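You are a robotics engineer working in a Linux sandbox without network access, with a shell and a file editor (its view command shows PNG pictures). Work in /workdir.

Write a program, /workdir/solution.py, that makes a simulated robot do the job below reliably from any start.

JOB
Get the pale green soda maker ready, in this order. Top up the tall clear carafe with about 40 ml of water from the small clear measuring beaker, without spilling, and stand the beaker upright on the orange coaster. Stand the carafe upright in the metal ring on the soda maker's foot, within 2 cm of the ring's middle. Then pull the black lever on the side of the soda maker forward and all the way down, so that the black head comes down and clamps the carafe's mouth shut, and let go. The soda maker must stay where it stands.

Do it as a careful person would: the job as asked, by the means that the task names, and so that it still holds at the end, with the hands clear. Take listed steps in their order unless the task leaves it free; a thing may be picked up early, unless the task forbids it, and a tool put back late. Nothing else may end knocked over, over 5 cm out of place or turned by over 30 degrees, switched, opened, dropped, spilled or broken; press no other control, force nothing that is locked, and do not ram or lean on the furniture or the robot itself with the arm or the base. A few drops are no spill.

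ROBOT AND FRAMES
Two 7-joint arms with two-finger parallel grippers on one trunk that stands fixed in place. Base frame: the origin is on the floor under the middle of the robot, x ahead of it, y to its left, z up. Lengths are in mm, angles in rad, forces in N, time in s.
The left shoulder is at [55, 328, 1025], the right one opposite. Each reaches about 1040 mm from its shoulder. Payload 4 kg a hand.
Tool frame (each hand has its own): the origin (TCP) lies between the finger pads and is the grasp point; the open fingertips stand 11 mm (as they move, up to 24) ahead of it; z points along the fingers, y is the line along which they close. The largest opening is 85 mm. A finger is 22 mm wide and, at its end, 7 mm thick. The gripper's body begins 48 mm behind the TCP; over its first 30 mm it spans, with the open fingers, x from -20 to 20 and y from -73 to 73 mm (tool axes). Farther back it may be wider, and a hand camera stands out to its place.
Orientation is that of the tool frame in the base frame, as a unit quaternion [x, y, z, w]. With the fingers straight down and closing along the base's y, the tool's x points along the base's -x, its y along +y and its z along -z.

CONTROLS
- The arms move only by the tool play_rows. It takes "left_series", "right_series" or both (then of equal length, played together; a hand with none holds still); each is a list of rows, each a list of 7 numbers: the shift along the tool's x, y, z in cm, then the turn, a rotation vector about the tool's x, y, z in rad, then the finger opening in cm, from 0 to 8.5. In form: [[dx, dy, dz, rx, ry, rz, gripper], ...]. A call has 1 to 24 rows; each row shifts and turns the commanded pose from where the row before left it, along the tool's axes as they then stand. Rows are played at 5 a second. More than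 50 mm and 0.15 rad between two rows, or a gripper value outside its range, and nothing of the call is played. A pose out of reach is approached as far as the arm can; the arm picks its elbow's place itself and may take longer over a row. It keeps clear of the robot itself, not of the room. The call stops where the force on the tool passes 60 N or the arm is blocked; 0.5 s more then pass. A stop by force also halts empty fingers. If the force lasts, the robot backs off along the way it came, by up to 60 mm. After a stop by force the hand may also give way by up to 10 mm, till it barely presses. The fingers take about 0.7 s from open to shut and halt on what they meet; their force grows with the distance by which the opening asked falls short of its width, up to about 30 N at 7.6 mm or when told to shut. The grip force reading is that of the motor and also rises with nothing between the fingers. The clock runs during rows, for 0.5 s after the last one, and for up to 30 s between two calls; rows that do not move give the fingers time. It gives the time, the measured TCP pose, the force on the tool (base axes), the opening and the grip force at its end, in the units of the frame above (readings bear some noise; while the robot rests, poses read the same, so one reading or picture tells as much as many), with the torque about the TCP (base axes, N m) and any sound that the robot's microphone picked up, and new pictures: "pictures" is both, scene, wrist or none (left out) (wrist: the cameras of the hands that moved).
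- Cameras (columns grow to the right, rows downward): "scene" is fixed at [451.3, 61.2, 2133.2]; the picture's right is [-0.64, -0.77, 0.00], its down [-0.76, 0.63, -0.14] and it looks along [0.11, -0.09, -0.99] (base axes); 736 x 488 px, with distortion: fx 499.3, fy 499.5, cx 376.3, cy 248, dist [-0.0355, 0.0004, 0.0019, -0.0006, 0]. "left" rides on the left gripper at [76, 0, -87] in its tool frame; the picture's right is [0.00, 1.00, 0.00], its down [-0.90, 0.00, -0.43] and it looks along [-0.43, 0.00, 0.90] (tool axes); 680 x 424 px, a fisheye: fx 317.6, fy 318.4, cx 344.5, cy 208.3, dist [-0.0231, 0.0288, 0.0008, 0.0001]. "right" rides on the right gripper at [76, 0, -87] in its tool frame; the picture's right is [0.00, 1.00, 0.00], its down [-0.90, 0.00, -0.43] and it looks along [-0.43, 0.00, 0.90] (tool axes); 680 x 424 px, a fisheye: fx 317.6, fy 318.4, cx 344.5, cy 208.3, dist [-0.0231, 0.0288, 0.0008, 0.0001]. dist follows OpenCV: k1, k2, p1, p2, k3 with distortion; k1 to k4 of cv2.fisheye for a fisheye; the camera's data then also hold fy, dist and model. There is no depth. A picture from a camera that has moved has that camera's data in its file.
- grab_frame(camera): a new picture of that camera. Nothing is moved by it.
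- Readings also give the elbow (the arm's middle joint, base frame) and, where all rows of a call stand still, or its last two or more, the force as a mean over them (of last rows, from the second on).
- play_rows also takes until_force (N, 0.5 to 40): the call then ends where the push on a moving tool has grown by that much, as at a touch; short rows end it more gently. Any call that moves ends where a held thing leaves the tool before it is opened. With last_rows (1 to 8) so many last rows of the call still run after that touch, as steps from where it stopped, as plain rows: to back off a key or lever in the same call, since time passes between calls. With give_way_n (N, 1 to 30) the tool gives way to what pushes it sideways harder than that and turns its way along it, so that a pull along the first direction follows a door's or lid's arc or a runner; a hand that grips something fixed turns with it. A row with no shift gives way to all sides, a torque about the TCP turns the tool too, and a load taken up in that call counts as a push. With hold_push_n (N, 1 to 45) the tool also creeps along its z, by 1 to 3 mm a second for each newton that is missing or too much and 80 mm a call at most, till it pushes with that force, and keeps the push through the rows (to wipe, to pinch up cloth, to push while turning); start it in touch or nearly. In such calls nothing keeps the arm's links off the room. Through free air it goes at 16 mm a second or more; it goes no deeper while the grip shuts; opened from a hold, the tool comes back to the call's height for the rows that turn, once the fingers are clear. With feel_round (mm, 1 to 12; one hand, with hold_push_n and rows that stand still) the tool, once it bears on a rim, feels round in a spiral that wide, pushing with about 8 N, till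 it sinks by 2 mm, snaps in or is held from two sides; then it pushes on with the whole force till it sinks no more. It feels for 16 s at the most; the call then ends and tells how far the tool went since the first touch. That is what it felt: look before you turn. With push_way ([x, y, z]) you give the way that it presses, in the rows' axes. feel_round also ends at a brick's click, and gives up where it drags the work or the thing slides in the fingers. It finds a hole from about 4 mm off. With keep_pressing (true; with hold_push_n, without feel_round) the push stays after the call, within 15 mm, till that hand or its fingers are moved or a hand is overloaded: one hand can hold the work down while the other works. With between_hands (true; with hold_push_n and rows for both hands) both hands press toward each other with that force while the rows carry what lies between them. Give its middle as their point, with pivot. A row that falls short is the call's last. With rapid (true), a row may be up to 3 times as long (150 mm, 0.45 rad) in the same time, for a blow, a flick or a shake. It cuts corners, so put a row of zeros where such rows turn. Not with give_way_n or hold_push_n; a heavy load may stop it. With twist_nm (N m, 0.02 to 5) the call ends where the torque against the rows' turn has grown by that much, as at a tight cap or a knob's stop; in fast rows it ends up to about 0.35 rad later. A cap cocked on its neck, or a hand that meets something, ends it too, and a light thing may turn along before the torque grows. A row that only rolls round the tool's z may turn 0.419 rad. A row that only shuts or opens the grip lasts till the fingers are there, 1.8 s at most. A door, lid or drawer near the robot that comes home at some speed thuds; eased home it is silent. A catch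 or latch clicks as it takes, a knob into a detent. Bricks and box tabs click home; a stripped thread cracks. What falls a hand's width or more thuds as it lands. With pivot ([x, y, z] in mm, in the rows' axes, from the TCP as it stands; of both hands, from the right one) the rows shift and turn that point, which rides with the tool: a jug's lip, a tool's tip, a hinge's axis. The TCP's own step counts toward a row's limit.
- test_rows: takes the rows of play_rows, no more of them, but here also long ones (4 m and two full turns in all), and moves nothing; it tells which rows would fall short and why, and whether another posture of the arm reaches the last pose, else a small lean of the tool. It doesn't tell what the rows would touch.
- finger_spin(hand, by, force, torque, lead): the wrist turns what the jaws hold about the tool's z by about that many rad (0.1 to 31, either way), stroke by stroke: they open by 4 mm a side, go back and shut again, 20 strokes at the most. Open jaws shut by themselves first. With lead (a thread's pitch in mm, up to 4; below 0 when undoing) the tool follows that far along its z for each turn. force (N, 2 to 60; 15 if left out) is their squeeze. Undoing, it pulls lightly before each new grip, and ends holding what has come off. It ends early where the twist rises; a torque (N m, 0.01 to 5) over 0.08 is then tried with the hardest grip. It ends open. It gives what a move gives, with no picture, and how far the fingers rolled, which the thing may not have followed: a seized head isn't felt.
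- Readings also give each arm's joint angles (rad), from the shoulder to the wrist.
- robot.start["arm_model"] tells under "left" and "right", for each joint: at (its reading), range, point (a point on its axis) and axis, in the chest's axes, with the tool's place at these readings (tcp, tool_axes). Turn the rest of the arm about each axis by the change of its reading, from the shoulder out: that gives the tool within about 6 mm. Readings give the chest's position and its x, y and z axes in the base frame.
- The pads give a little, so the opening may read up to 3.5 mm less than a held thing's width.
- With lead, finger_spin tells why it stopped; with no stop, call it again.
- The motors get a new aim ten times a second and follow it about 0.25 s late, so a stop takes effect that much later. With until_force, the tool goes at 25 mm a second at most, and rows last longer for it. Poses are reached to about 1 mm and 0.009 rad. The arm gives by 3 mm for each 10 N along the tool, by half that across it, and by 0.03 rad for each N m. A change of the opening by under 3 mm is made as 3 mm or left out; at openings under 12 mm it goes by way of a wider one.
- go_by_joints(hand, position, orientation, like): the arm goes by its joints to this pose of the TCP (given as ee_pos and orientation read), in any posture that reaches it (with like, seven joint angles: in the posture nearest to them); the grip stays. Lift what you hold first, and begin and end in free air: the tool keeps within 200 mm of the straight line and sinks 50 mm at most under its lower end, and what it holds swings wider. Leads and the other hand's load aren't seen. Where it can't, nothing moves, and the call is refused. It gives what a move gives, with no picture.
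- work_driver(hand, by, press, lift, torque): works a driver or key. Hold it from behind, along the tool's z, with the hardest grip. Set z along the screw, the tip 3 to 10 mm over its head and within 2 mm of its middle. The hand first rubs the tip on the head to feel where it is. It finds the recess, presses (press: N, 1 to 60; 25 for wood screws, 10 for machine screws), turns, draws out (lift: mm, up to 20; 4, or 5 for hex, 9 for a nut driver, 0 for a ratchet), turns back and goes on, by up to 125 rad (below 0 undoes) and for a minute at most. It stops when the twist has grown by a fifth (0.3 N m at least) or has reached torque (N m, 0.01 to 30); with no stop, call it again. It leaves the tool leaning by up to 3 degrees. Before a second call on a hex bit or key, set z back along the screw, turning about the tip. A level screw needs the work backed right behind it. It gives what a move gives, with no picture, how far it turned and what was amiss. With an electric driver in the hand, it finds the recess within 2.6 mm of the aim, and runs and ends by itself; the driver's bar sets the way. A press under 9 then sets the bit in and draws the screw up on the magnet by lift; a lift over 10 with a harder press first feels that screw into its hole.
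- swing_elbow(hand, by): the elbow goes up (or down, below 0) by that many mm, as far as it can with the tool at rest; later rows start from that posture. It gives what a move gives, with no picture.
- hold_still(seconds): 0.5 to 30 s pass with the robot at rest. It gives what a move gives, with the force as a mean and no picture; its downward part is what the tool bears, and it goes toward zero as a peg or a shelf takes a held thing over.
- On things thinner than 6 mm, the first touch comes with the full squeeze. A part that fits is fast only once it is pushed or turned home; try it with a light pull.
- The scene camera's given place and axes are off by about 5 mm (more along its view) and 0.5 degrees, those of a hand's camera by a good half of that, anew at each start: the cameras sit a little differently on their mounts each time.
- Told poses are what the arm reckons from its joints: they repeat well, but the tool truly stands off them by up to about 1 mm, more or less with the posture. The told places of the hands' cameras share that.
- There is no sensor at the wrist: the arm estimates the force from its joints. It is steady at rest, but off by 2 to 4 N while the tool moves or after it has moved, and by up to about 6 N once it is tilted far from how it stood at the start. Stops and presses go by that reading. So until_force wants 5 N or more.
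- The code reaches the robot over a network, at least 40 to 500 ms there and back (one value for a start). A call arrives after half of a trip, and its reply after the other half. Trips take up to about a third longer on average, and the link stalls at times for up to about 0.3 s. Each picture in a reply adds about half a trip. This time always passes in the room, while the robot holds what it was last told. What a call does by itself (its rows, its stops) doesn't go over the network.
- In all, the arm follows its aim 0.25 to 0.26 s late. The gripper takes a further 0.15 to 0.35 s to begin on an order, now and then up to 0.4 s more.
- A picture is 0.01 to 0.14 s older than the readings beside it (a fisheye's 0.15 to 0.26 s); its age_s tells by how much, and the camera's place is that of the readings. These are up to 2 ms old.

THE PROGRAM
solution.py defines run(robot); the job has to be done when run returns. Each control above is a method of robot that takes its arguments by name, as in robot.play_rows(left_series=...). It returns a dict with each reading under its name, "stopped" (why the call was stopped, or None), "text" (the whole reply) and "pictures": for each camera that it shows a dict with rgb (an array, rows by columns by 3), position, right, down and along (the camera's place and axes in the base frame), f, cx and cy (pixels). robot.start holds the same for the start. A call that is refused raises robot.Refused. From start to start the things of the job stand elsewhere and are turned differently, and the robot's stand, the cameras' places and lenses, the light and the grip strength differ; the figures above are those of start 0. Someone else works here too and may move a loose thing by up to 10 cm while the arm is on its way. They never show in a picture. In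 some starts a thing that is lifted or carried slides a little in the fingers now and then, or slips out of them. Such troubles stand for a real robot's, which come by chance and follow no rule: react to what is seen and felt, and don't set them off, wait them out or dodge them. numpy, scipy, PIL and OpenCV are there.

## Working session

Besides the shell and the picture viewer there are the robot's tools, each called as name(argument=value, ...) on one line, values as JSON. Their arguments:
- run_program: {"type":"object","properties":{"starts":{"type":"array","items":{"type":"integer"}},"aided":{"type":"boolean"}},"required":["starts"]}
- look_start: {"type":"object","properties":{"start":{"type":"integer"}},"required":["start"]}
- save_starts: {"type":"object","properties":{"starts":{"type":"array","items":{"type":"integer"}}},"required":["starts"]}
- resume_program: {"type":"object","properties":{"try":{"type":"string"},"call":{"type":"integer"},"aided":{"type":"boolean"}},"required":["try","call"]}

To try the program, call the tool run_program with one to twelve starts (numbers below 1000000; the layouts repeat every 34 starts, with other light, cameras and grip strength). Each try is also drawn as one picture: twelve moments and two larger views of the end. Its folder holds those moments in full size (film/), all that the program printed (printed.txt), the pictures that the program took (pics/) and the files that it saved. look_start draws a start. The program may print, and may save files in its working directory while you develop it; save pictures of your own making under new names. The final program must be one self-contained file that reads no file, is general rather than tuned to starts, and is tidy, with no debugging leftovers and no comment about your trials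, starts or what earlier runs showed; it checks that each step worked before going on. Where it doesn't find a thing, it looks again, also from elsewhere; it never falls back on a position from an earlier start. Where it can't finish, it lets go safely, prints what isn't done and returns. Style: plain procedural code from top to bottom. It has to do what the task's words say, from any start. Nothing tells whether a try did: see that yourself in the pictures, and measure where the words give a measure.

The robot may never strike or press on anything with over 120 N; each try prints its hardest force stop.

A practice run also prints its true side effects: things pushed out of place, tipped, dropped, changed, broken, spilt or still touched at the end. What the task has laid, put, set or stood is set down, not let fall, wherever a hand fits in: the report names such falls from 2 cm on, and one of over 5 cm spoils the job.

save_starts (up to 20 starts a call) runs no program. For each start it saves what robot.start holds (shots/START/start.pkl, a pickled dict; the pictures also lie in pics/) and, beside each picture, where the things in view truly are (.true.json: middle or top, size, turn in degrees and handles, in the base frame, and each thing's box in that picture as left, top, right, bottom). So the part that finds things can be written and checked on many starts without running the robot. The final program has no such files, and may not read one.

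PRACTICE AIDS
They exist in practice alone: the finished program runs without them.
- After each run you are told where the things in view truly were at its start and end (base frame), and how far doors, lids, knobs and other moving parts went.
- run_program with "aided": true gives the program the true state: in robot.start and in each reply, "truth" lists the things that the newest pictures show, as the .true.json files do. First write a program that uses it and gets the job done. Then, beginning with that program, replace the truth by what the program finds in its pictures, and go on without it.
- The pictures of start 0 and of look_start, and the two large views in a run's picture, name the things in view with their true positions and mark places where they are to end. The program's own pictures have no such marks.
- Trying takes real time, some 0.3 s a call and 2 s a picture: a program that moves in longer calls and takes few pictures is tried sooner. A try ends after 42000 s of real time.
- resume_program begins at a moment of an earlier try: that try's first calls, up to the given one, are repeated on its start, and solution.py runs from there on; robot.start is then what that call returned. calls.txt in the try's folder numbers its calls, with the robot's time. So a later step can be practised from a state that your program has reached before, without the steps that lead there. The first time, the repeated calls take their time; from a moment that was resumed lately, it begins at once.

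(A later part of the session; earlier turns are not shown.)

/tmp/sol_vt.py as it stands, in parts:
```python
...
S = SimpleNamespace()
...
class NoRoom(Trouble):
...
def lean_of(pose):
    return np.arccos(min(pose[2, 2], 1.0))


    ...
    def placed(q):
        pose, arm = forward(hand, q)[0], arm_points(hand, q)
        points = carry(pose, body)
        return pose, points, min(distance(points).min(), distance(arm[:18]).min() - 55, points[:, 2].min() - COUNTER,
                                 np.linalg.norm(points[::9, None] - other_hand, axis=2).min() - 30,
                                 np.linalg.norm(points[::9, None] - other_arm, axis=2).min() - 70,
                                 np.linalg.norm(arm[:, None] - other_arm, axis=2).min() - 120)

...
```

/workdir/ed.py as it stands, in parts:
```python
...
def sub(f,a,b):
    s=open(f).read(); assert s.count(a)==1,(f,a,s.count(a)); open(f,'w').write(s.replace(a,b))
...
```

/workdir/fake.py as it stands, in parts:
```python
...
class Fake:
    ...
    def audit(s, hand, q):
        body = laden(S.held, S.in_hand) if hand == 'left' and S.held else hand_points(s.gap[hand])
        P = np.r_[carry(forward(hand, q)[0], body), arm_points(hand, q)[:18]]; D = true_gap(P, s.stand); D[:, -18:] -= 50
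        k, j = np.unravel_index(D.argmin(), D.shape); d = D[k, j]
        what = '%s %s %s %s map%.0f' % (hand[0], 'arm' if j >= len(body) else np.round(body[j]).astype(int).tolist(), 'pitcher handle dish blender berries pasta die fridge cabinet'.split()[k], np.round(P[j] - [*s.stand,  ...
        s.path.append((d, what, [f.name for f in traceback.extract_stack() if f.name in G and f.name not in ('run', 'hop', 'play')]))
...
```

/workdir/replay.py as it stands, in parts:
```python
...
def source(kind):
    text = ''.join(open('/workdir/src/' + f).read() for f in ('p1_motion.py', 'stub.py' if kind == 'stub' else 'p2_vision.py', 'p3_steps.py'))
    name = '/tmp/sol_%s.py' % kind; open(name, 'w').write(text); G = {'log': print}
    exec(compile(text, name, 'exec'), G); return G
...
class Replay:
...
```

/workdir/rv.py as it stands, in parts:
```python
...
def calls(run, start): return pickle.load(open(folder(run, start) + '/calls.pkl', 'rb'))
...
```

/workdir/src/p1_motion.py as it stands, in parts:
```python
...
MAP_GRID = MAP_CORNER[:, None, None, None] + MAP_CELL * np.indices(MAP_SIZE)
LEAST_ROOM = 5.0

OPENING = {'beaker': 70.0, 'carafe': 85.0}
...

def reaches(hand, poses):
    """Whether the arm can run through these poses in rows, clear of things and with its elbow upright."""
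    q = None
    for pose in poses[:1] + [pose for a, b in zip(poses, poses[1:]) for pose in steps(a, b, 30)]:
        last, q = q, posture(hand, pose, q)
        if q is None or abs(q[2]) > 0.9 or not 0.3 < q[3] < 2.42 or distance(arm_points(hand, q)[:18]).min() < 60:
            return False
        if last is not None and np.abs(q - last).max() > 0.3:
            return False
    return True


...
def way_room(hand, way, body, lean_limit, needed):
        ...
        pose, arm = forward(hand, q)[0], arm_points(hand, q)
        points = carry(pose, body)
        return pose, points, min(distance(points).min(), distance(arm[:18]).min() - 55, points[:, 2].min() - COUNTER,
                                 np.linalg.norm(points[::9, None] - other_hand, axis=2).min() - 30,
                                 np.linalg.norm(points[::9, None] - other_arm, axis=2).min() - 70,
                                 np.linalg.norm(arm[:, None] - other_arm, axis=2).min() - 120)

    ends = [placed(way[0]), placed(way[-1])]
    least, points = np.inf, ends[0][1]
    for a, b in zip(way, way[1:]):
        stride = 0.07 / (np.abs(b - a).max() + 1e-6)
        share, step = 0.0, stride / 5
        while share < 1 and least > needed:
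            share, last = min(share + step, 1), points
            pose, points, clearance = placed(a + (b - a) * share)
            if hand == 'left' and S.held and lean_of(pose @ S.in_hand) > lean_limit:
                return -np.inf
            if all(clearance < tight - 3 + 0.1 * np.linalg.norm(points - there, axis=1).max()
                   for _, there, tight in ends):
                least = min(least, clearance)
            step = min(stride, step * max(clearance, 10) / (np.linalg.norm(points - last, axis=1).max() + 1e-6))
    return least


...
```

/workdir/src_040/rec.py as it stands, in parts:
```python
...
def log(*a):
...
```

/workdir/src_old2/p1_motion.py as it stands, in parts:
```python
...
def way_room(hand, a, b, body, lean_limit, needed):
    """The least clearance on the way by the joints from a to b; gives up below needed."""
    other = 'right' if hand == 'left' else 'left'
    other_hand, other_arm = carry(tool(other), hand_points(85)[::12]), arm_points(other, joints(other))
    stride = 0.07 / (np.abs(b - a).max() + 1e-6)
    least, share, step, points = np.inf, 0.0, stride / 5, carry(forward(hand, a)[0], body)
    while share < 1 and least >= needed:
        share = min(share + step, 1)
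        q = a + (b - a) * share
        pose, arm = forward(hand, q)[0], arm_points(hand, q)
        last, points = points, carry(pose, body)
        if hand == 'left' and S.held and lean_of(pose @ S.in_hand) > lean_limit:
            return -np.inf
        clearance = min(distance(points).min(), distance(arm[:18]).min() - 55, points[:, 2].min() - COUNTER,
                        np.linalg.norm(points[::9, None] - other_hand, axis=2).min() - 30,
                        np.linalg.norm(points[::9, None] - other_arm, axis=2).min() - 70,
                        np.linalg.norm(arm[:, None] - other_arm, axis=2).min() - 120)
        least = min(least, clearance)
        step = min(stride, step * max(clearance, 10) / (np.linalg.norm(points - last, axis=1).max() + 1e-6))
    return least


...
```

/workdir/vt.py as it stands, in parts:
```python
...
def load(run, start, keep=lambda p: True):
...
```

View /workdir/v/a.png

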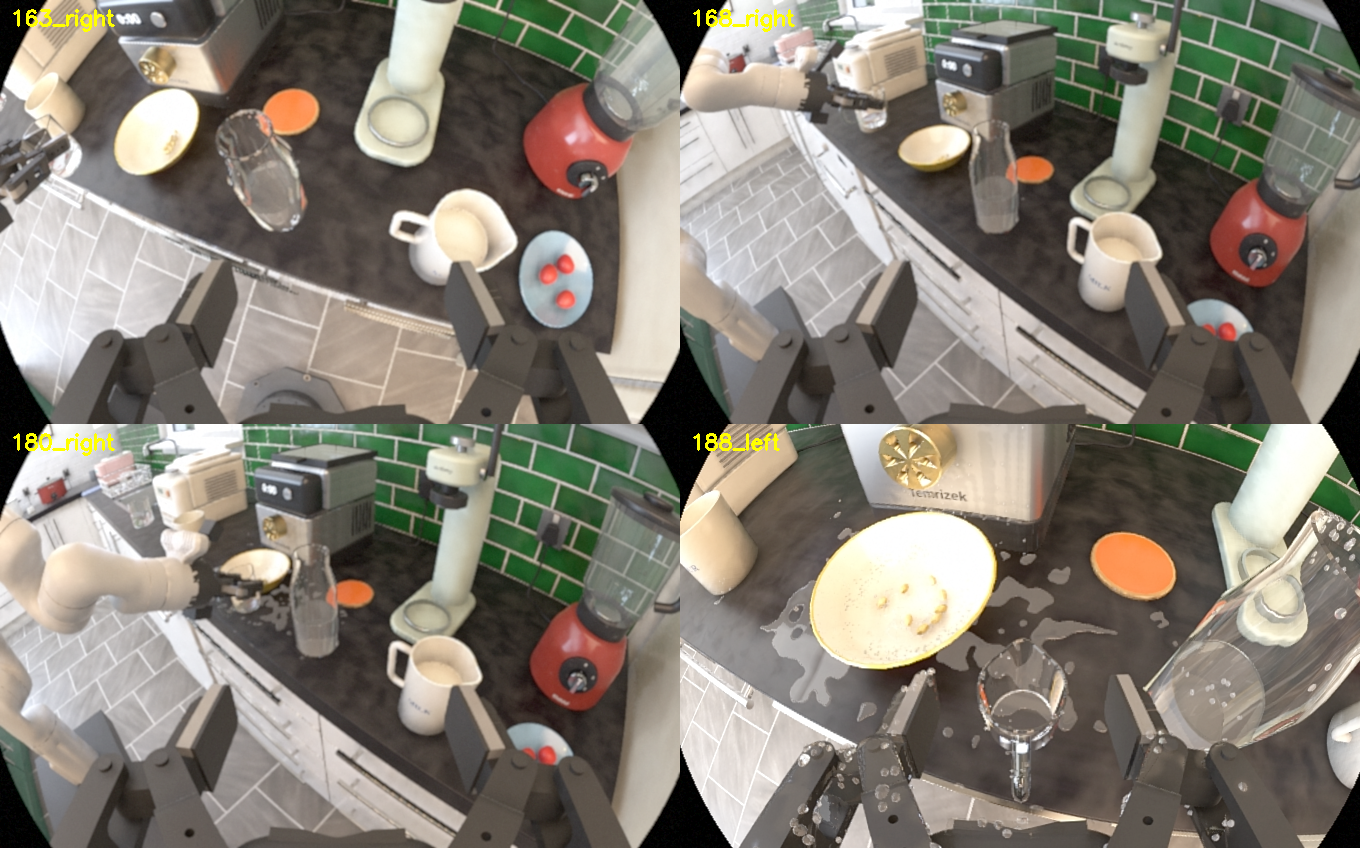

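```bash
cd /workdir && export OMP_NUM_THREADS=1 OPENBLAS_NUM_THREADS=1 && python - <<'E'
import pickle,numpy as np
rows=pickle.load(open('/tmp/hops.pkl','rb'))
from collections import Counter
print(Counter((r['depth'],bool(r['held'])) for r in rows))
for r in rows:
    if r['held'] and (r['m6']<.2 or r['depth']>2) and not r['f'].startswith('038_start68'):
        print(r['f'],r['n'],r['held'],'err %.1f dq %.2f depth %d dt %.1f q2 %.2f>%.2f q6 %.2f>%.2f'%(r['err'],r['dq'],r['depth'],r['dt'],r['a'][1],r['like'][1],r['a'][5],r['like'][5]),'dq5 %.2f'%(r['like'][4]-r['a'][4]))
E
cat replay.py | head -60; cat fake.py | head -120
```

```text
Counter({(1, False): 3789, (1, True): 923, (2, False): 708, (2, True): 13, (3, True): 10, (3, False): 2})
016_start16 70 beaker err 0.3 dq 0.03 depth 3 dt 4.2 q2 0.47>0.56 q6 1.70>1.61 dq5 -0.00
016_start16 71 beaker err 0.9 dq 0.06 depth 3 dt 4.2 q2 0.56>0.64 q6 1.60>1.52 dq5 0.01
016_start16 78 beaker err 0.5 dq 0.02 depth 3 dt 4.7 q2 0.63>0.56 q6 1.50>1.62 dq5 0.01
016_start16 79 beaker err 0.5 dq 0.01 depth 3 dt 4.1 q2 0.56>0.48 q6 1.62>1.74 dq5 -0.01
016_start16 252 beaker err 0.5 dq 0.04 depth 1 dt 6.2 q2 0.42>0.23 q6 -0.72>-0.10 dq5 -0.42
016_start16 253 beaker err 0.4 dq 0.14 depth 1 dt 3.1 q2 0.22>0.25 q6 -0.11>0.08 dq5 0.77
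016_start16 254 beaker err 0.6 dq 0.09 depth 1 dt 1.6 q2 0.25>0.58 q6 0.08>-0.03 dq5 0.01
016_start16 267 beaker err 0.4 dq 0.09 depth 1 dt 3.7 q2 0.13>-0.13 q6 0.39>0.17 dq5 -0.80
016_start16 281 beaker err 0.3 dq 0.06 depth 1 dt 12.1 q2 -0.13>-0.08 q6 0.17>0.46 dq5 0.57
016_start16 285 beaker err 0.3 dq 0.10 depth 1 dt 1.5 q2 0.49>0.56 q6 0.35>0.13 dq5 0.09
017_start16 77 beaker err 0.4 dq 0.02 depth 3 dt 4.8 q2 0.63>0.55 q6 1.59>1.68 dq5 0.05
017_start16 78 beaker err 0.5 dq 0.03 depth 3 dt 4.4 q2 0.55>0.47 q6 1.68>1.77 dq5 0.03
017_start16 124 beaker err 0.6 dq 0.10 depth 1 dt 3.6 q2 0.18>0.06 q6 0.15>0.59 dq5 -0.31
017_start7 107 beaker err 0.6 dq 0.01 depth 3 dt 4.4 q2 0.43>0.41 q6 1.57>1.67 dq5 0.08
017_start7 108 beaker err 0.2 dq 0.05 depth 3 dt 4.1 q2 0.41>0.39 q6 1.67>1.77 dq5 0.07
043_start67 117 beaker err 0.3 dq 0.04 depth 1 dt 9.1 q2 0.24>0.16 q6 -0.53>-0.07 dq5 1.69
043_start67 118 beaker err 0.3 dq 0.09 depth 1 dt 2.3 q2 0.17>0.50 q6 -0.07>-0.12 dq5 0.43
043_start67 123 beaker err 0.2 dq 0.02 depth 1 dt 3.1 q2 0.49>-0.04 q6 0.09>-0.17 dq5 0.52
043_start67 124 beaker err 0.6 dq 0.09 depth 2 dt 3.2 q2 -0.04>-0.09 q6 -0.16>-0.07 dq5 -0.67
043_start67 125 beaker err 0.2 dq 0.53 depth 2 dt 3.2 q2 -0.09>-0.13 q6 -0.07>0.02 dq5 -0.76
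043_start67 137 beaker err 0.3 dq 0.05 depth 1 dt 10.5 q2 -0.13>-0.10 q6 0.03>0.13 dq5 -0.48
043_start67 138 beaker err 4.0 dq 0.53 depth 2 dt 3.6 q2 -0.10>-0.04 q6 0.12>-0.01 dq5 -0.94
043_start67 139 beaker err 30.1 dq 0.24 depth 3 dt 3.3 q2 -0.04>-0.01 q6 0.00>-0.06 dq5 -0.73
043_start67 140 beaker err 5.8 dq 0.29 depth 3 dt 3.2 q2 -0.02>0.02 q6 -0.08>-0.13 dq5 -0.96
043_start67 141 beaker err 0.3 dq 0.02 depth 1 dt 2.3 q2 0.02>0.14 q6 -0.14>-0.37 dq5 0.22
"""Replays a recorded try through the present sources. replay.py RUN START [stub|dev]"""
import sys, os, traceback, numpy as np, rv
def source(kind):
    text = ''.join(open('/workdir/src/' + f).read() for f in ('p1_motion.py', 'stub.py' if kind == 'stub' else 'p2_vision.py', 'p3_steps.py'))
    name = '/tmp/sol_%s.py' % kind; open(name, 'w').write(text); G = {'log': print}
    exec(compile(text, name, 'exec'), G); return G
class End(BaseException): pass
class Replay:
    class Refused(Exception): pass
    def __init__(s, run, start):
        s.calls, s.pics, s.k = rv.calls(run, start), rv.pictures(run, start), 0
        s.start = s.reply(0)
    def reply(s, k):
        return dict(s.calls[k]['reply'], pictures={p['cam']: rv.rgb(p) for p in s.pics if p['n'] == k})
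    def __getattr__(s, method):
        def call(**args):
            s.k += 1
            if s.k >= len(s.calls) or s.calls[s.k]['method'] != method:
                s.next = method, args; raise End()
            return s.reply(s.k)
        return call
if __name__ == '__main__':
    G = source(sys.argv[3] if len(sys.argv) > 3 else 'dev'); r = Replay(int(sys.argv[1]), int(sys.argv[2]))
    if len(sys.argv) > 4: G['log'] = lambda *a: None
    try: G['run'](r)
    except End:
        print('ended at', r.k, [f.name for f in traceback.extract_tb(sys.exc_info()[2])])
        m, a = r.next
        if 'like' in a: print(m, a['hand'], np.round(a['position']), np.round(a['like'], 2), 'from', G['tool'](a['hand'])[:3, 3], G['joints'](a['hand']))
"""Kinematic stand-in for the robot with maps from recorded surveys. fake.py RUN_START[:LAYOUT] ..."""
import vt, json, traceback, builtins
from vt import *
G = vars(vt)
def layout(n):
    T = {}
    for c in ('scene', 'left', 'right'):
        for t in json.load(open(f'/workdir/shots/{n}/pics/000_{c}.true.json'))['things']: T.setdefault(t['name'], t)
    if 'soda maker stand' not in T:
        p = T['soda maker clamp lever']['pivot']; T['soda maker stand'] = dict(name='soda maker stand', top=[p[0] - 15, p[1] + 50, 926], yaw=-90)
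    return {name: true_pose(T, name) for name in NAMES}
MAPS = {}
def mapped(run, start):
    if (run, start) not in MAPS:
        V = surveyed(run, start); map_counter(V); MAPS[run, start] = S.map.copy(), S.counter_places.copy(), S.front, dict(S.at)
    return MAPS[run, start]
class Fake:
    class Refused(Exception): pass
    def __init__(s, n):
        s.start = pickle.load(open(f'/workdir/shots/{n % 34}/start.pkl', 'rb'))
        s.q = {h: np.array(s.start[h + '_joint angles']) for h in ('left', 'right')}; s.gap = {'left': 85, 'right': 85}; s.hops = 0; s.notes = []; s.lever = 0; s.level = 38; s.path = []
    def reply(s, stopped=None):
        r = dict(stopped=stopped, text='', time=0)
        for h in s.q:
            p = forward(h, s.q[h])[0]
            r.update({h + '_ee_pos': p[:3, 3], h + '_orientation': Rotation.from_matrix(p[:3, :3]).as_quat(), h + '_joint angles': s.q[h], h + '_finger_gap': s.gap[h], h + '_grasp_force': 20})
        return r
    def go_by_joints(s, hand, position, like, orientation):
        for q in np.linspace(s.q[hand], like, 12): s.audit(hand, q)
        s.q[hand] = np.array(like); s.hops += 1; return s.reply()
    def audit(s, hand, q):
        body = laden(S.held, S.in_hand) if hand == 'left' and S.held else hand_points(s.gap[hand])
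        P = np.r_[carry(forward(hand, q)[0], body), arm_points(hand, q)[:18]]; D = true_gap(P, s.stand); D[:, -18:] -= 50
        k, j = np.unravel_index(D.argmin(), D.shape); d = D[k, j]
        what = '%s %s %s %s map%.0f' % (hand[0], 'arm' if j >= len(body) else np.round(body[j]).astype(int).tolist(), 'pitcher handle dish blender berries pasta die fridge cabinet'.split()[k], np.round(P[j] - [*s.stand, 0]).astype(int).tolist(), distance(P[j:j + 1])[0] - 50 * (j >= len(body)))
        s.path.append((d, what, [f.name for f in traceback.extract_stack() if f.name in G and f.name not in ('run', 'hop', 'play')]))
    def hold_still(s, seconds):
        return s.reply()
    def play_rows(s, left_series=None, right_series=None, until_force=None):
        h = 'left' if left_series else 'right'; p = forward(h, s.q[h])[0]
        if len(left_series or []) >= 20 and 'pour' in [f.name for f in traceback.extract_stack()]: s.level -= 21
        if h == 'right' and until_force in (13, 20): s.lever = 85 * DEG; return s.reply('touch')
        for row in (left_series or right_series)[:7 if until_force and S.held else 99]:
            assert np.linalg.norm(row[:3]) <= 5 and np.linalg.norm(row[3:6]) <= 0.15, row
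            p = p @ frame(np.array(row[:3]) * 10, turn(row[3:6])); q = posture(h, p, s.q[h])
            if q is None: s.notes.append('SHORT ' + traceback.extract_stack()[-4].name); return s.reply('short')
            if abs(q - s.q[h]).max() > 0.3: s.notes.append('jump %.2f ' % abs(q - s.q[h]).max() + traceback.extract_stack()[-4].name)
            s.q[h] = q; s.gap[h] = max(row[6] * 10, 52 if h == 'left' else 13); s.audit(h, q)
        return s.reply('touch' if until_force and S.held else None)
def true_gap(P, stand):
    x, y, z = (P - [*stand, 0]).T
    def cyl(a, b, r, top): return np.hypot((np.hypot(x - a, y - b) - r).clip(0), (z - top).clip(0))
    def box(x0, x1, y0, y1, z0, z1): return np.linalg.norm([np.maximum(x0 - x, x - x1).clip(0), np.maximum(y0 - y, y - y1).clip(0), np.maximum(z0 - z, z - z1).clip(0)], axis=0)
    return np.array([cyl(-185, -110, 45, 1035), box(-191, -179, -70, -25, 940, 1028), cyl(-140, 380, 85, 962), cyl(55, -310, 85, 1295), cyl(-175, -310, 75, 950),
                   box(-52, 300, 277, 490, 0, 1197), box(-88, 0, 345, 415, 1000, 1070), box(-400, 400, -900, -455, 0, 3000), box(30, 400, -900, 900, 1425, 3000)])
def attempt(run_, start, n=None, at=None):
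    m, places, front, at0 = mapped(run_, start); r = Fake(start if n is None else n)
    at = at or (dict(at0) if n is None else layout(n)); dy = int(round((at['maker'][1, 3] - at0['maker'][1, 3]) / 10)); dx = int(round((at['maker'][0, 3] - at0['maker'][0, 3]) / 10))
    m = np.concatenate([m[:25], ndimage.shift(m, (dx, dy, 0), order=0, mode='nearest')[25:]]); r.stand = at['maker'][:2, 3].copy()
    def survey(attempt):
        if attempt: raise SystemExit
        for hand, eye, target in LOOKOUTS: travel(hand, looking(eye, target))
        S.at, S.map, S.counter_places, S.front, S.beaker_sightings = dict(at), m.copy(), places + [dx * 10, dy * 10, 0], front + dx * 10, []
    def check_grip(views):
        g = np.linalg.inv(S.in_hand); r.notes.append('%s az%.0f p%.0f' % (S.held[0], azimuth_of(g[:3, 0] + g[:3, 2]) / DEG, np.arcsin(-g[2, 2].clip(-1, 1)) / DEG))
    def printer(*a):
        if a[0].startswith('Looking'):
            r.notes.append('!!! %s @%s' % (a[1], '>'.join(f.name for f in traceback.extract_tb(sys.exc_info()[2])))); raise SystemExit
    G.update(survey=survey, check_grip=check_grip, print=printer, look=lambda *c: [None] * len(c), check_things=lambda w: [None] * 2, lever_angle=lambda v: r.lever,
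             water_level=lambda v: r.level, settled=lambda v, p, pose: pose, view_of=lambda *a: None)
    if 'creep0' not in G: G['creep0'], G['travel0'] = G['creep'], G['travel']
    def creep(way, *c):
        if len(c) == 1: r.notes.append('LOW%s%d' % (S.held[0], len(way)))
        return G['creep0'](way, *c)
    def travel_(hand, goal):
        if hand == 'left' and S.held == 'carafe': r.notes.append('HIGH')
        if hand == 'left' and S.held == 'beaker' and [f.name for f in traceback.extract_stack()][-3:-1] == ['beaker_to_coaster', 'bring']: r.notes.append('UPb')
        return G['travel0'](hand, goal)
    G.update(creep=creep, travel=travel_)
    t = time.time()
    try: run(r)
    except SystemExit: pass
    G['view_of'] = view_of
    d = min(r.path)
    return '%.0fs %d hops, least %.0f %s %s: %s' % (time.time() - t, r.hops, d[0], d[1], '>'.join(d[2][:3]), ' | '.join(dict.fromkeys(r.notes)))
if __name__ == '__main__':
    for a in sys.argv[1:]:
        builtins.print(a, attempt(*map(int, a.replace(':', '_').split('_'))), flush=True)
```

```bash
cd /workdir && export OMP_NUM_THREADS=1 OPENBLAS_NUM_THREADS=1; cat >> hopstats.py <<'E'
print('--- by least hypot(q2,q6) along the way')
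for r in rows:
    w=np.linspace(r['a'],r['like'],30); r['hyp']=np.hypot(w[:,1],w[:,5]).min(); r['hend']=np.hypot(*r['like'][[1,5]])
for key in ('hyp','hend'):
  for lo,hi in [(0,.05),(.05,.1),(.1,.15),(.15,.2),(.2,.3),(.3,.5),(.5,9)]:
    R=[r for r in rows if lo<=r[key]<hi and not r['stop']]
    if R: print(key,lo,hi,len(R),'loaded',sum(bool(r['held']) for r in R),'err',np.round(np.percentile([r['err'] for r in R],[50,90,100]),1),'chest max %.1f'%max(r['chest'] for r in R),'F max %.0f'%max(r['F'] for r in R))
print('--- rows')
from collections import Counter
K=Counter()
for f in sorted(glob.glob('runs/0*/calls.pkl')):
    if int(f[5:8])<13: continue
    try: C=pickle.load(open(f,'rb'))
    except Exception: continue
    now={}
    for c in C:
        r=c['reply']
        if c['method']=='play_rows' and 'time' in now:
            h='left' if 'left_series' in c['args'] else 'right'; w=np.linspace(now[h+'_joint angles'],r[h+'_joint angles'],30); hyp=np.hypot(w[:,1],w[:,5]).min()
            if hyp<0.25: K[(h,c['held'] if h=='left' else None,c['stack'][1],round(hyp*20)/20)]+=1
            if hyp<0.12: print(f[5:-10],c['n'],h,c['held'],'>'.join(c['stack'][:3]),'hyp %.2f chest %.1f F %.0f'%(hyp,np.linalg.norm(r['chest position'][:2]),np.linalg.norm(r[h+'_ft_force'])),(r['stopped'] or '')[:40])
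        now.update({k:v for k,v in r.items() if k!='time' or v>0})
print(K)
E
python hopstats.py | sed -n '/--- by/,$p' | cut -c1-700
```

```text
--- by least hypot(q2,q6) along the way
hyp 0 0.05 77 loaded 2 err [ 0.5  0.8 30.1] chest max 6.0 F max 43
hyp 0.05 0.1 132 loaded 1 err [0.5 0.8 5.8] chest max 0.2 F max 6
hyp 0.1 0.15 73 loaded 7 err [0.5 0.9 1.6] chest max 0.3 F max 7
hyp 0.15 0.2 89 loaded 3 err [0.5 0.8 1.7] chest max 0.3 F max 7
hyp 0.2 0.3 401 loaded 24 err [0.5 0.8 2.1] chest max 0.2 F max 7
hyp 0.3 0.5 635 loaded 73 err [0.5 0.8 1.5] chest max 0.3 F max 9
hyp 0.5 9 4033 loaded 832 err [0.5 0.8 1.4] chest max 0.3 F max 10
hend 0 0.05 4 loaded 1 err [0.4 2.9 4. ] chest max 0.6 F max 4
hend 0.05 0.1 8 loaded 1 err [ 0.5  9.5 30.1] chest max 6.0 F max 43
hend 0.1 0.15 24 loaded 4 err [0.5 0.8 5.8] chest max 0.2 F max 6
hend 0.15 0.2 34 loaded 3 err [0.5 0.8 0.9] chest max 0.3 F max 5
hend 0.2 0.3 225 loaded 19 err [0.5 0.9 2.1] chest max 0.2 F max 7
hend 0.3 0.5 481 loaded 49 err [0.5 0.8 1.3] chest max 0.3 F max 8
hend 0.5 9 4664 loaded 865 err [0.5 0.8 1.7] chest max 0.3 F max 10
--- rows
Counter({('left', 'beaker', 'pour', 0.15): 12, ('left', 'beaker', 'pour', 0.2): 3, ('left', None, 'take_beaker', 0.15): 2, ('left', None, 'slide', 0.25): 1, ('left', None, 'set_fingers', 0.25): 1, ('left', None, 'take_beaker', 0.2): 1, ('left', 'beaker', 'bring', 0.25): 1, ('left', 'carafe', 'slide', 0.25): 1, ('left', None, 'slide', 0.2): 1, ('left', None, 'set_fingers', 0.2): 1})
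```

```bash
cd /workdir && export OMP_NUM_THREADS=1 OPENBLAS_NUM_THREADS=1 && cat > /tmp/why.py <<'E'
import sys; sys.path.insert(0,'/workdir')
from replay import *
import pickle
G=source('dev'); G['log']=lambda *a:None
r=Replay(43,67); S=G['S']
orig=G['way_to_coaster']
def w(in_hand):
    out=orig(in_hand)
    if r.k>=113:
        ways=[way for aside in (0,-11,11) for way in G['ways_to_put'](in_hand,S.at['coaster'][:3,3]+[0,aside,6],(0,-8,8,-16,16,-25,25,-40),55,75)]
        body=np.r_[G['laden']('beaker',in_hand),G['hand_points'](70)]
        rooms=[min(G['distance'](G['carry'](p,body),['coaster','beaker']).min() for p in [way[0]]+[p for a,b in zip(way,way[1:]) for p in G['steps'](a,b,25,.25)]) for way in ways]
        print(r.k,out is not None,np.round(rooms).astype(int).tolist(),''.join('RY'[int(G['reaches']('left',way))] for way in ways),flush=True)
        if r.k<125 and out is None:
            pickle.dump({k:v for k,v in vars(S).items() if k not in('robot','dbg','first_view')},open('/tmp/S67.pkl','wb'))
            for n in np.argsort(rooms)[::-1][:3]:
                best=(99,)
                for i,p in enumerate(ways[n]):
                    P=G['carry'](p,body); d=G['distance'](P,['coaster','beaker']); j=d.argmin()
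                    if d[j]<best[0]: best=(round(d[j],1),i,np.round(body[j]).tolist(),np.round(P[j]).tolist(),'map',S.map[G['map_cells'](P[j:j+1])][0])
                print('   ',n,best)
    return out
G['way_to_coaster']=w
try: G['run'](r)
except End: print('ended',r.k)
E
timeout 560 python /tmp/why.py 2>&1 | cut -c1-220 | head -24
```

```text
115 True [-13, -5, -20, -4, -24, 9, -20, -11, -19, -9, -25, -8, -27, 1, -20, -11, -8, -3, -16, 1, -20, -1, -21, -21] YYYYYYYYYYYYYYYYYYYYYYYY
121 False [-13, -4, -20, -4, -24, -1, -20, -11, -19, -9, -25, -8, -27, 2, -20, -11, -7, -3, -15, 1, -20, -1, -21, -21] YYYYYYYYYYYYYYYYYYYYYYYY
    13 (np.float64(2.1), 0, [-17.0, 70.0, -71.0], [638.0, 96.0, 1064.0], 'map', np.float64(155.20499351813308))
    19 (np.float64(1.4), 0, [-17.0, 70.0, -84.0], [631.0, 99.0, 1070.0], 'map', np.float64(161.78820596099706))
    5 (np.float64(-1.0), 1, [-17.0, -70.0, -84.0], [737.0, 215.0, 1021.0], 'map', np.float64(-1.0))
Looking again, because there is no room for the hand
136 False [-15, -5, -20, -6, -25, 3, -21, -7, -20, -10, -27, -10, -27, -1, -20, -7, -10, -4, -18, 0, -22, 3, -22, -17] YYYYYYYYYYYYYYYYYYYYYYYY
136 True [-12, -3, -16, -3, -16, 12, -16, -7, -14, -3, -16, -8, -16, 4, -15, -7, -2, -1, -13, 6, -14, 3, -15, -17] YYYYYYYYYYYYYYYYYYYYYYYY
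ended 141
```

```bash
cd /workdir && grep -h "Looking again" runs/0{17,18,20,33,40,41,43}_*/printed.txt | sort | uniq -c; grep -l "no room\|no clear way" runs/0{17,18,20,33,40,41,43}_*/printed.txt; cat layouts.txt; nproc; ls *.txt /tmp/*.txt 2>/dev/null | head -20
```

```text
      3 Looking again, because the beaker has been moved
      1 Looking again, because the beaker is not seen as it stood
     11 Looking again, because the beaker slipped out of the fingers
     10 Looking again, because the beaker was not found
      2 Looking again, because the carafe has been moved
      1 Looking again, because the carafe is not seen as it stood
      2 Looking again, because the carafe slid in the fingers
      4 Looking again, because the carafe slipped out of the fingers
     11 Looking again, because the carafe was not found
      5 Looking again, because there is no room for the hand
runs/033_start65/printed.txt
runs/033_start68/printed.txt
runs/041_start67/printed.txt
runs/043_start67/printed.txt
13_0:0
13_9:1
13_12:2
13_1:3
13_1:4
13_18:5
13_0:6
13_9:7
10_4:8
13_1:9
13_9:10
13_12:11
13_1:12
13_9:13
13_12:14
13_0:15
13_1:16
13_12:17
13_0:18
13_1:19
10_4:20
13_1:21
13_9:22
10_4:23
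13_0:24
13_9:25
13_18:26
13_1:27
13_9:28
10_4:29
13_1:30
13_9:31
13_12:32
13_9:33
2
/tmp/a.txt
/tmp/b.txt
/tmp/o1.txt
/tmp/o2.txt
/tmp/rig.txt
layouts.txt
```

```bash
cd /workdir && cat ed.py build.sh; cat runs/041_start67/printed.txt | head; sed -n '/^150 /,/^185 /p' runs/043_start67/log.txt | grep -v '##\|look ' | cut -c1-170
```

```text
p1,p2,p3='/workdir/src/p1_motion.py','/workdir/src/p2_vision.py','/workdir/src/p3_steps.py'
def sub(f,a,b):
    s=open(f).read(); assert s.count(a)==1,(f,a,s.count(a)); open(f,'w').write(s.replace(a,b))
def fn(f,name,new):
    """Replaces the top-level function of this name."""
    import re
    s=open(f).read(); m=re.search(r'^def %s\(.*?(?=\n\n\n|\Z)'%name,s,re.S|re.M); assert m,name
    open(f,'w').write(s[:m.start()]+new.strip('\n')+('\n' if m.end()==len(s) else '')+s[m.end():])
#!/bin/bash
# build.sh dev | final
cd /workdir/src
case $1 in
 dev) cat p1_motion.py p2_vision.py p3_steps.py rec.py;;
 final) cat p1_motion.py p2_vision.py p3_steps.py | grep -v -E '^\s*(log\(|S\.dbg = )';;
esac > ../solution.py
python -c "compile(open('/workdir/solution.py').read(),'s','exec')"
Looking again, because there is no room for the hand
Looking again, because the beaker slipped out of the fingers
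Looking again, because the beaker was not found
Looking again, because the beaker was not found
Looking again, because the beaker was not found
Looking again, because the beaker was not found
Looking again, because the beaker was not found
Looking again, because the beaker was not found
Looking again, because the beaker was not found
Looking again, because the beaker was not found
150 t369.6 beaker_to_coaster>take_beaker>put_aside>let_go>slide>play  l [559.4, 181.1, 1036.0] q[0.7, 0.3, -0.0, 2.1, -1.6, -0.8, 1.0] F[-0.7, 0.8, 2.3] gap 70.4
154 t374.2 beaker_to_coaster>take_beaker>take>set_fingers>play  l [559.6, 181.4, 1036.0] q[0.7, 0.3, -0.0, 2.1, -1.6, -0.8, 1.0] F[-0.7, 0.6, 2.1] gap 70.4
155 t378.0 beaker_to_coaster>take_beaker>take>travel>hop  l [531.0, 77.7, 1154.3] q[0.5, -0.0, -0.1, 2.1, -2.3, -0.1, 1.6] F[-1.2, 0.9, 0.5] gap 70.4
156 t386.0 beaker_to_coaster>take_beaker>take>travel>hop  l [448.3, 56.0, 1071.5] q[0.5, -0.0, -0.1, 2.1, 0.0, 0.4, -0.9] F[-2.8, -0.5, 1.1] gap 70.4
157 t389.8 beaker_to_coaster>take_beaker>take>travel>hop  l [561.8, 181.7, 1040.8] q[0.7, 0.2, 0.1, 2.0, 1.0, 0.7, -1.6] F[-0.8, -0.1, 0.5] gap 70.4
158 t391.0 beaker_to_coaster>take_beaker>take>set_fingers>play  l [561.7, 181.8, 1040.9] q[0.7, 0.2, 0.1, 2.0, 1.0, 0.7, -1.6] F[-0.8, -0.1, 0.6] gap 70.4
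162 t394.4 beaker_to_coaster>take_beaker>take>slide>play  l [562.1, 181.7, 1033.2] q[0.7, 0.2, 0.1, 2.0, 1.1, 0.7, -1.7] F[-1.5, 1.4, 2.0] gap 70.4
163 t398.4 beaker_to_coaster>take_beaker>take>slide>play  l [591.1, 190.0, 959.4] q[0.7, 0.4, 0.2, 2.0, 1.4, 0.5, -2.0] F[-1.0, 1.0, 2.7] gap 70.4
164 t400.6 beaker_to_coaster>take_beaker>take>close_on>set_fingers>play  l [591.0, 190.2, 959.4] q[0.7, 0.4, 0.2, 2.0, 1.4, 0.5, -2.0] F[-1.1, 1.2, 2.7] gap 49.6
165 t402.2 beaker_to_coaster>take_beaker>take>slide>play  l [591.2, 189.8, 984.3] q[0.7, 0.4, 0.1, 2.0, 1.2, 0.5, -1.8] F[-1.3, 1.5, -1.1] gap 49.6
168 t406.2 beaker_to_coaster>bring>slide>play  l [591.5, 189.3, 1035.0] q[0.6, 0.3, 0.1, 1.9, 1.0, 0.6, -1.6] F[-0.9, 1.6, -0.3] gap 49.6
169 t410.0 beaker_to_coaster>bring>travel>hop  l [597.0, 204.0, 1050.0] q[0.6, 0.3, 0.1, 1.8, 0.9, 0.8, -1.6] F[-1.5, 0.8, 0.1] gap 49.6
170 t413.2 beaker_to_coaster>bring>travel>hop  l [576.4, 180.6, 1096.2] q[0.4, 0.1, -0.0, 1.8, 0.6, 0.6, -0.8] F[-0.2, 1.4, -0.5] gap 49.6
171 t416.9 beaker_to_coaster>bring>travel>hop  l [623.4, 178.1, 1085.3] q[0.1, 0.2, -0.2, 1.8, -0.0, 0.4, 0.1] F[-1.9, 1.8, 0.8] gap 49.6
172 t419.3 beaker_to_coaster>bring>travel>hop  l [672.5, 163.0, 1083.8] q[-0.2, 0.4, -0.4, 1.6, -0.3, 0.4, 0.6] F[-2.3, 0.8, 0.8] gap 49.6
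173 t421.0 beaker_to_coaster>bring>travel>hop  l [730.2, 140.0, 1040.5] q[0.1, 0.5, -0.1, 1.5, -0.4, 0.3, 0.5] F[-0.1, 1.3, 1.0] gap 49.6
177 t426.8 beaker_to_coaster>slide>play  l [778.8, 128.8, 992.2] q[0.4, 0.6, 0.2, 1.5, -0.3, 0.3, 0.3] F[-1.5, -0.2, 1.8] gap 49.6
181 t431.5 beaker_to_coaster>seat>slide>play  l [778.5, 129.3, 991.9] q[0.4, 0.6, 0.1, 1.5, -0.3, 0.3, 0.3] F[-0.4, 0.8, 1.4] gap 49.6
182 t432.9 beaker_to_coaster>seat>lower>slide>play  l [778.5, 129.3, 977.0] q[0.3, 0.7, 0.1, 1.5, -0.3, 0.2, 0.3] F[-1.6, 1.5, 1.3] gap 49.6
183 t435.3 beaker_to_coaster>seat>lower>slide>play  l [778.7, 129.5, 965.3] q[0.3, 0.7, 0.1, 1.5, -0.3, 0.2, 0.3] F[-2.0, -0.1, 1.9] gap 49.6
   STOP stopped in row 8 (left hand): the force on the tool changed by as much as was asked; the commanded pose now li
184 t436.9 beaker_to_coaster>let_go>set_fingers>play  l [778.6, 129.4, 965.1] q[0.3, 0.7, 0.1, 1.5, -0.3, 0.2, 0.3] F[-1.7, -0.3, 1.1] gap 70.8
185 t439.3 beaker_to_coaster>let_go>slide>play  l [749.3, 137.8, 1047.5] q[0.4, 0.5, 0.2, 1.5, -0.3, 0.4, 0.2] F[-1.0, 0.6, -0.1] gap 70.4
```

```bash
cd /workdir && export OMP_NUM_THREADS=1 OPENBLAS_NUM_THREADS=1 && cp -r src src_043 && python - <<'E'
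from ed import *
sub(p1,"LEAST_ROOM = 5.0\n","LEAST_ROOM, LEAST_BEND = 5.0, 0.18\n")
sub(p1,'''def reaches(hand, poses):
''','''def bend_of(q):
    """How far shoulder and wrist are from being straight at once, where the arm cannot steer the tool smoothly."""
    return np.hypot(q[1], q[5])


def reaches(hand, poses):
''')
sub(p1,'''        if last is not None and np.abs(q - last).max() > 0.3:
''','''        if bend_of(q) < LEAST_BEND or last is not None and np.abs(q - last).max() > 0.3:
''')
sub(p1,'''    least, points = np.inf, ends[0][1]
''','''    least, points, least_bend = np.inf, ends[0][1], 0.9 * min(LEAST_BEND, bend_of(way[0]))
''')
sub(p1,'''            pose, points, clearance = placed(a + (b - a) * share)
            if hand == 'left' and S.held and lean_of(pose @ S.in_hand) > lean_limit:
''','''            q = a + (b - a) * share
            pose, points, clearance = placed(q)
            if hand == 'left' and S.held and (lean_of(pose @ S.in_hand) > lean_limit or bend_of(q) < least_bend):
''')
s=open('fake.py').read()
s=s.replace("    def audit(s, hand, q):\n","    def audit(s, hand, q):\n        if hand == 'left' and S.held: s.bend = min(getattr(s, 'bend', (9,)), (np.hypot(q[1], q[5]), [f.name for f in traceback.extract_stack() if f.name in G][-4:-2]))\n")
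s=s.replace("return '%.0fs %d hops, least","return 'bend %.2f %s ' % getattr(r, 'bend', (9, '')) + '%.0fs %d hops, least")
open('fake.py','w').write(s)
E
(timeout 570 python fake.py $(head -17 layouts.txt) > /tmp/o1.txt 2>&1 &  timeout 570 python fake.py $(tail -17 layouts.txt) > /tmp/o2.txt 2>&1; wait); cat /tmp/o1.txt /tmp/o2.txt | sed -E 's/least (-?[0-9]+) [^:]*: /least \1: /' | cut -c1-200
```

```text
13_0:0 bend 0.75 ['run', 'top_up'] 16s 68 hops, least 23: b az166 p90 | b az166 p66 | LOWb1 | c az-5 p8 | LOWc1
13_9:1 bend 0.22 ['run', 'top_up'] 14s 64 hops, least 27: b az-140 p90 | b az180 p44 | LOWb2 | c az-20 p8 | LOWc1
13_12:2 bend 0.19 ['run', 'top_up'] 15s 60 hops, least 11: b az140 p90 | b az28 p44 | LOWb2 | c az-20 p8 | LOWc1
13_1:3 bend 0.32 ['run', 'top_up'] 16s 59 hops, least 25: b az180 p90 | b az180 p44 | LOWb1 | c az-20 p8 | LOWc1 | jump 0.31 run | jump 0.35 run | jump 0.34 clamp | jump 0.33 clamp
13_1:4 bend 0.79 ['take_beaker', 'take'] 14s 55 hops, least 16: b az-152 p78 | b az180 p56 | LOWb1 | c az-20 p8 | LOWc1 | jump 0.54 run | jump 0.34 clamp | jump 0.32 clamp
13_18:5 bend 0.47 ['creep', 'creep'] 17s 66 hops, least 29: b az180 p78 | b az180 p44 | LOWb1 | c az-5 p8 | LOWc1
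13_0:6 bend 0.73 ['run', 'top_up'] 18s 68 hops, least 27: b az180 p90 | b az152 p66 | LOWb1 | c az-5 p8 | LOWc1
13_9:7 bend 0.55 ['run', 'top_up'] 19s 63 hops, least 8: b az28 p78 | jump 0.34 top_up | jump 0.30 top_up | b az-28 p66 | LOWb1 | c az-5 p8 | LOWc1
10_4:8 bend 0.30 ['run', 'top_up'] 11s 59 hops, least 33: b az180 p78 | b az180 p56 | LOWb2 | c az-20 p8 | LOWc1 | jump 0.31 clamp
13_1:9 bend 0.28 ['run', 'top_up'] 17s 52 hops, least 15: b az-152 p90 | b az180 p44 | LOWb1 | c az-20 p8 | LOWc1
13_9:10 bend 0.54 ['take_beaker', 'take'] 14s 61 hops, least 15: b az152 p90 | b az180 p56 | LOWb1 | c az-20 p8 | LOWc1
13_12:11 bend 0.62 ['creep', 'creep'] 18s 35 hops, least 17: b az-140 p90 | b az166 p44 | LOWb1 | !!! there is no clear way for the hand @run>carafe_to_ring>take>travel_>travel>route
13_1:12 bend 0.70 ['run', 'top_up'] 12s 65 hops, least 19: b az140 p90 | b az14 p66 | LOWb1 | c az-5 p8 | LOWc1
13_9:13 bend 0.73 ['run', 'top_up'] 12s 60 hops, least 33: b az166 p90 | b az180 p66 | LOWb2 | c az-5 p8 | LOWc1
13_12:14 bend 0.70 ['run', 'top_up'] 14s 62 hops, least 14: b az-152 p90 | b az-14 p56 | LOWb1 | c az-5 p8 | LOWc1
13_0:15 bend 0.51 ['creep', 'creep'] 15s 63 hops, least 29: b az-180 p90 | b az180 p44 | LOWb2 | c az-20 p8 | LOWc1
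13_1:16 bend 0.18 ['beaker_to_coaster', 'bring'] 15s 64 hops, least 10: b az-40 p90 | b az-166 p32 | UPb | c az-20 p8 | LOWc1 | jump 0.54 run | jump 0.34 clamp | jump 0.32 clamp
13_12:17 bend 0.73 ['run', 'top_up'] 14s 69 hops, least 20: b az-152 p90 | b az0 p66 | LOWb1 | c az-50 p8 | LOWc1
13_0:18 bend 0.77 ['take_beaker', 'take'] 15s 60 hops, least 35: b az-140 p90 | b az-166 p66 | LOWb1 | c az10 p8 | LOWc1
13_1:19 bend 0.34 ['run', 'top_up'] 11s 58 hops, least 11: b az-166 p78 | b az180 p56 | LOWb1 | c az-20 p8 | LOWc1 | jump 0.31 clamp
10_4:20 bend 0.85 ['take_beaker', 'take'] 12s 53 hops, least 36: b az-152 p78 | b az180 p56 | LOWb1 | c az-20 p8 | LOWc1 | jump 0.54 run | jump 0.34 clamp | jump 0.32 clamp
13_1:21 bend 0.22 ['run', 'top_up'] 16s 64 hops, least 13: b az180 p90 | b az180 p44 | LOWb1 | c az-20 p8 | LOWc1 | jump 0.31 run | jump 0.35 run | jump 0.34 clamp | jump 0.33 clamp
13_9:22 bend 0.74 ['run', 'top_up'] 18s 67 hops, least 19: b az-166 p90 | b az152 p66 | LOWb1 | c az-50 p8 | LOWc1
10_4:23 bend 0.66 ['take_beaker', 'take'] 28s 59 hops, least 21: b az52 p78 | LOWb2 | b az0 p78 | b az-28 p44 | LOWb1 | c az-20 p8 | LOWc1 | jump 0.31 clamp
13_0:24 bend 0.43 ['take_beaker', 'take'] 36s 67 hops, least 23: b az152 p78 | b az180 p44 | LOWb1 | c az-20 p8 | LOWc2
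13_9:25 bend 0.72 ['run', 'top_up'] 14s 64 hops, least 35: b az0 p78 | UPb | c az-20 p8 | LOWc1
13_18:26 bend 0.24 ['run', 'top_up'] 15s 62 hops, least 22: b az-180 p90 | b az180 p44 | LOWb1 | c az-20 p8 | LOWc1
13_1:27 bend 0.68 ['run', 'top_up'] 14s 58 hops, least 17: b az180 p90 | b az180 p56 | LOWb1 | c az-20 p8 | LOWc1
13_9:28 bend 0.56 ['take_beaker', 'take'] 15s 60 hops, least 24: b az-180 p90 | b az152 p56 | LOWb1 | c az-20 p8 | LOWc1 | jump 0.31 run | jump 0.35 run | jump 0.34 clamp | jump 0.33 clamp
10_4:29 bend 0.23 ['run', 'top_up'] 14s 54 hops, least 18: b az152 p90 | b az14 p44 | UPb | c az-20 p8 | LOWc1 | jump 0.54 run | jump 0.34 clamp | jump 0.32 clamp
13_1:30 bend 0.20 ['run', 'top_up'] 18s 59 hops, least 19: c az-20 p8 | LOWc1 | b az-140 p90 | b az180 p44 | LOWb1
13_9:31 bend 0.72 ['run', 'top_up'] 10s 56 hops, least 34: b az0 p78 | UPb | c az-5 p8 | LOWc1
13_12:32 bend 0.24 ['run', 'top_up'] 11s 60 hops, least 12: b az180 p90 | b az180 p44 | LOWb1 | c az-20 p8 | LOWc1
13_9:33 bend 0.26 ['run', 'top_up'] 12s 64 hops, least 13: b az-140 p90 | b az-166 p56 | UPb | c az-20 p8 | LOWc1 | jump 0.54 run | jump 0.34 clamp | jump 0.32 clamp
```

```bash
cd /workdir && export OMP_NUM_THREADS=1 OPENBLAS_NUM_THREADS=1 && (timeout 280 python fake.py 13_12:11 13_1:30 13_12:11 > /tmp/n.txt 2>&1; cut -c1-260 /tmp/n.txt) && sed -i 's/^LEAST_ROOM, LEAST_BEND = 5.0, 0.18/LEAST_ROOM, LEAST_BEND = 5.0, 0.0/' src/p1_motion.py && timeout 280 python fake.py 13_12:11 13_1:30 13_1:16 13_12:2 13_9:33 | cut -c1-260; sed -i 's/^LEAST_ROOM, LEAST_BEND = 5.0, 0.0/LEAST_ROOM, LEAST_BEND = 5.0, 0.18/' src/p1_motion.py; grep -n "^LEAST_ROOM" src/p1_motion.py
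```

```text
13_12:11 bend 0.62 ['creep', 'creep'] 17s 69 hops, least 17 l [-17, -66, -71] pasta [-61, 263, 1023] map21 beaker_to_coaster>carry_low>creep: b az-140 p90 | b az166 p44 | LOWb1 | c az-35 p8 | LOWc1
13_1:30 bend 0.20 ['run', 'top_up'] 19s 69 hops, least 19 l [75, -46, -140] pasta [-53, 258, 1198] map19 beaker_to_coaster>take_beaker>take: c az-20 p8 | LOWc1 | b az-140 p90 | b az180 p44 | LOWb1
13_12:11 bend 0.62 ['creep', 'creep'] 17s 43 hops, least 17 l [-17, -66, -71] pasta [-61, 263, 1023] map21 beaker_to_coaster>carry_low>creep: b az-140 p90 | b az166 p44 | LOWb1 | !!! there is no clear way for the hand @run>carafe_to_ring>take>travel_>travel>ro
13_12:11 bend 0.11 ['run', 'top_up'] 18s 69 hops, least 17 l [-17, -66, -71] pasta [-61, 263, 1023] map21 beaker_to_coaster>carry_low>creep: b az-140 p90 | b az166 p44 | LOWb1 | c az-35 p8 | LOWc1
13_1:30 bend 0.20 ['run', 'top_up'] 26s 69 hops, least 19 l [75, -46, -140] pasta [-53, 258, 1198] map19 beaker_to_coaster>take_beaker>take: c az-20 p8 | LOWc1 | b az-140 p90 | b az180 p44 | LOWb1
13_1:16 bend 0.15 ['beaker_to_coaster', 'bring'] 16s 67 hops, least 10 l [-6, -68, -21] dish [-213, 321, 965] map9 beaker_to_coaster>take_beaker>take: b az-40 p90 | b az-166 p32 | UPb | c az-20 p8 | LOWc1 | jump 0.54 run | jump 0.34 clamp | jump 0.32 clamp
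13_12:2 bend 0.19 ['run', 'top_up'] 14s 54 hops, least 11 l [17, -66, -45] pasta [-52, 266, 1031] map9 beaker_to_coaster>carry_low>creep: b az140 p90 | b az28 p44 | LOWb2 | c az-20 p8 | LOWc1
13_9:33 bend 0.26 ['run', 'top_up'] 12s 54 hops, least 13 l [11, -47, 19] dish [-198, 300, 949] map9 beaker_to_coaster>take_beaker>take: b az-140 p90 | b az-166 p56 | UPb | c az-20 p8 | LOWc1 | jump 0.54 run | jump 0.34 clamp | jump 0.32 clamp
38:LEAST_ROOM, LEAST_BEND = 5.0, 0.18
```

```bash
cd /workdir && ./build.sh final && mkdir -p src_044 && cp src/p*.py src/rec.py src_044/ && cp solution.py src_044/solution_final.py && md5sum solution.py && awk 'length>120' solution.py | wc -l && grep -c "log(\|S.dbg" solution.py; python -m pyflakes solution.py 2>&1 | head; wc -l solution.py
```

```text
340aaefc813e1dcc152070bf3c645bcc  solution.py
0
0
python3.13: No module named pyflakes
1348 solution.py
```

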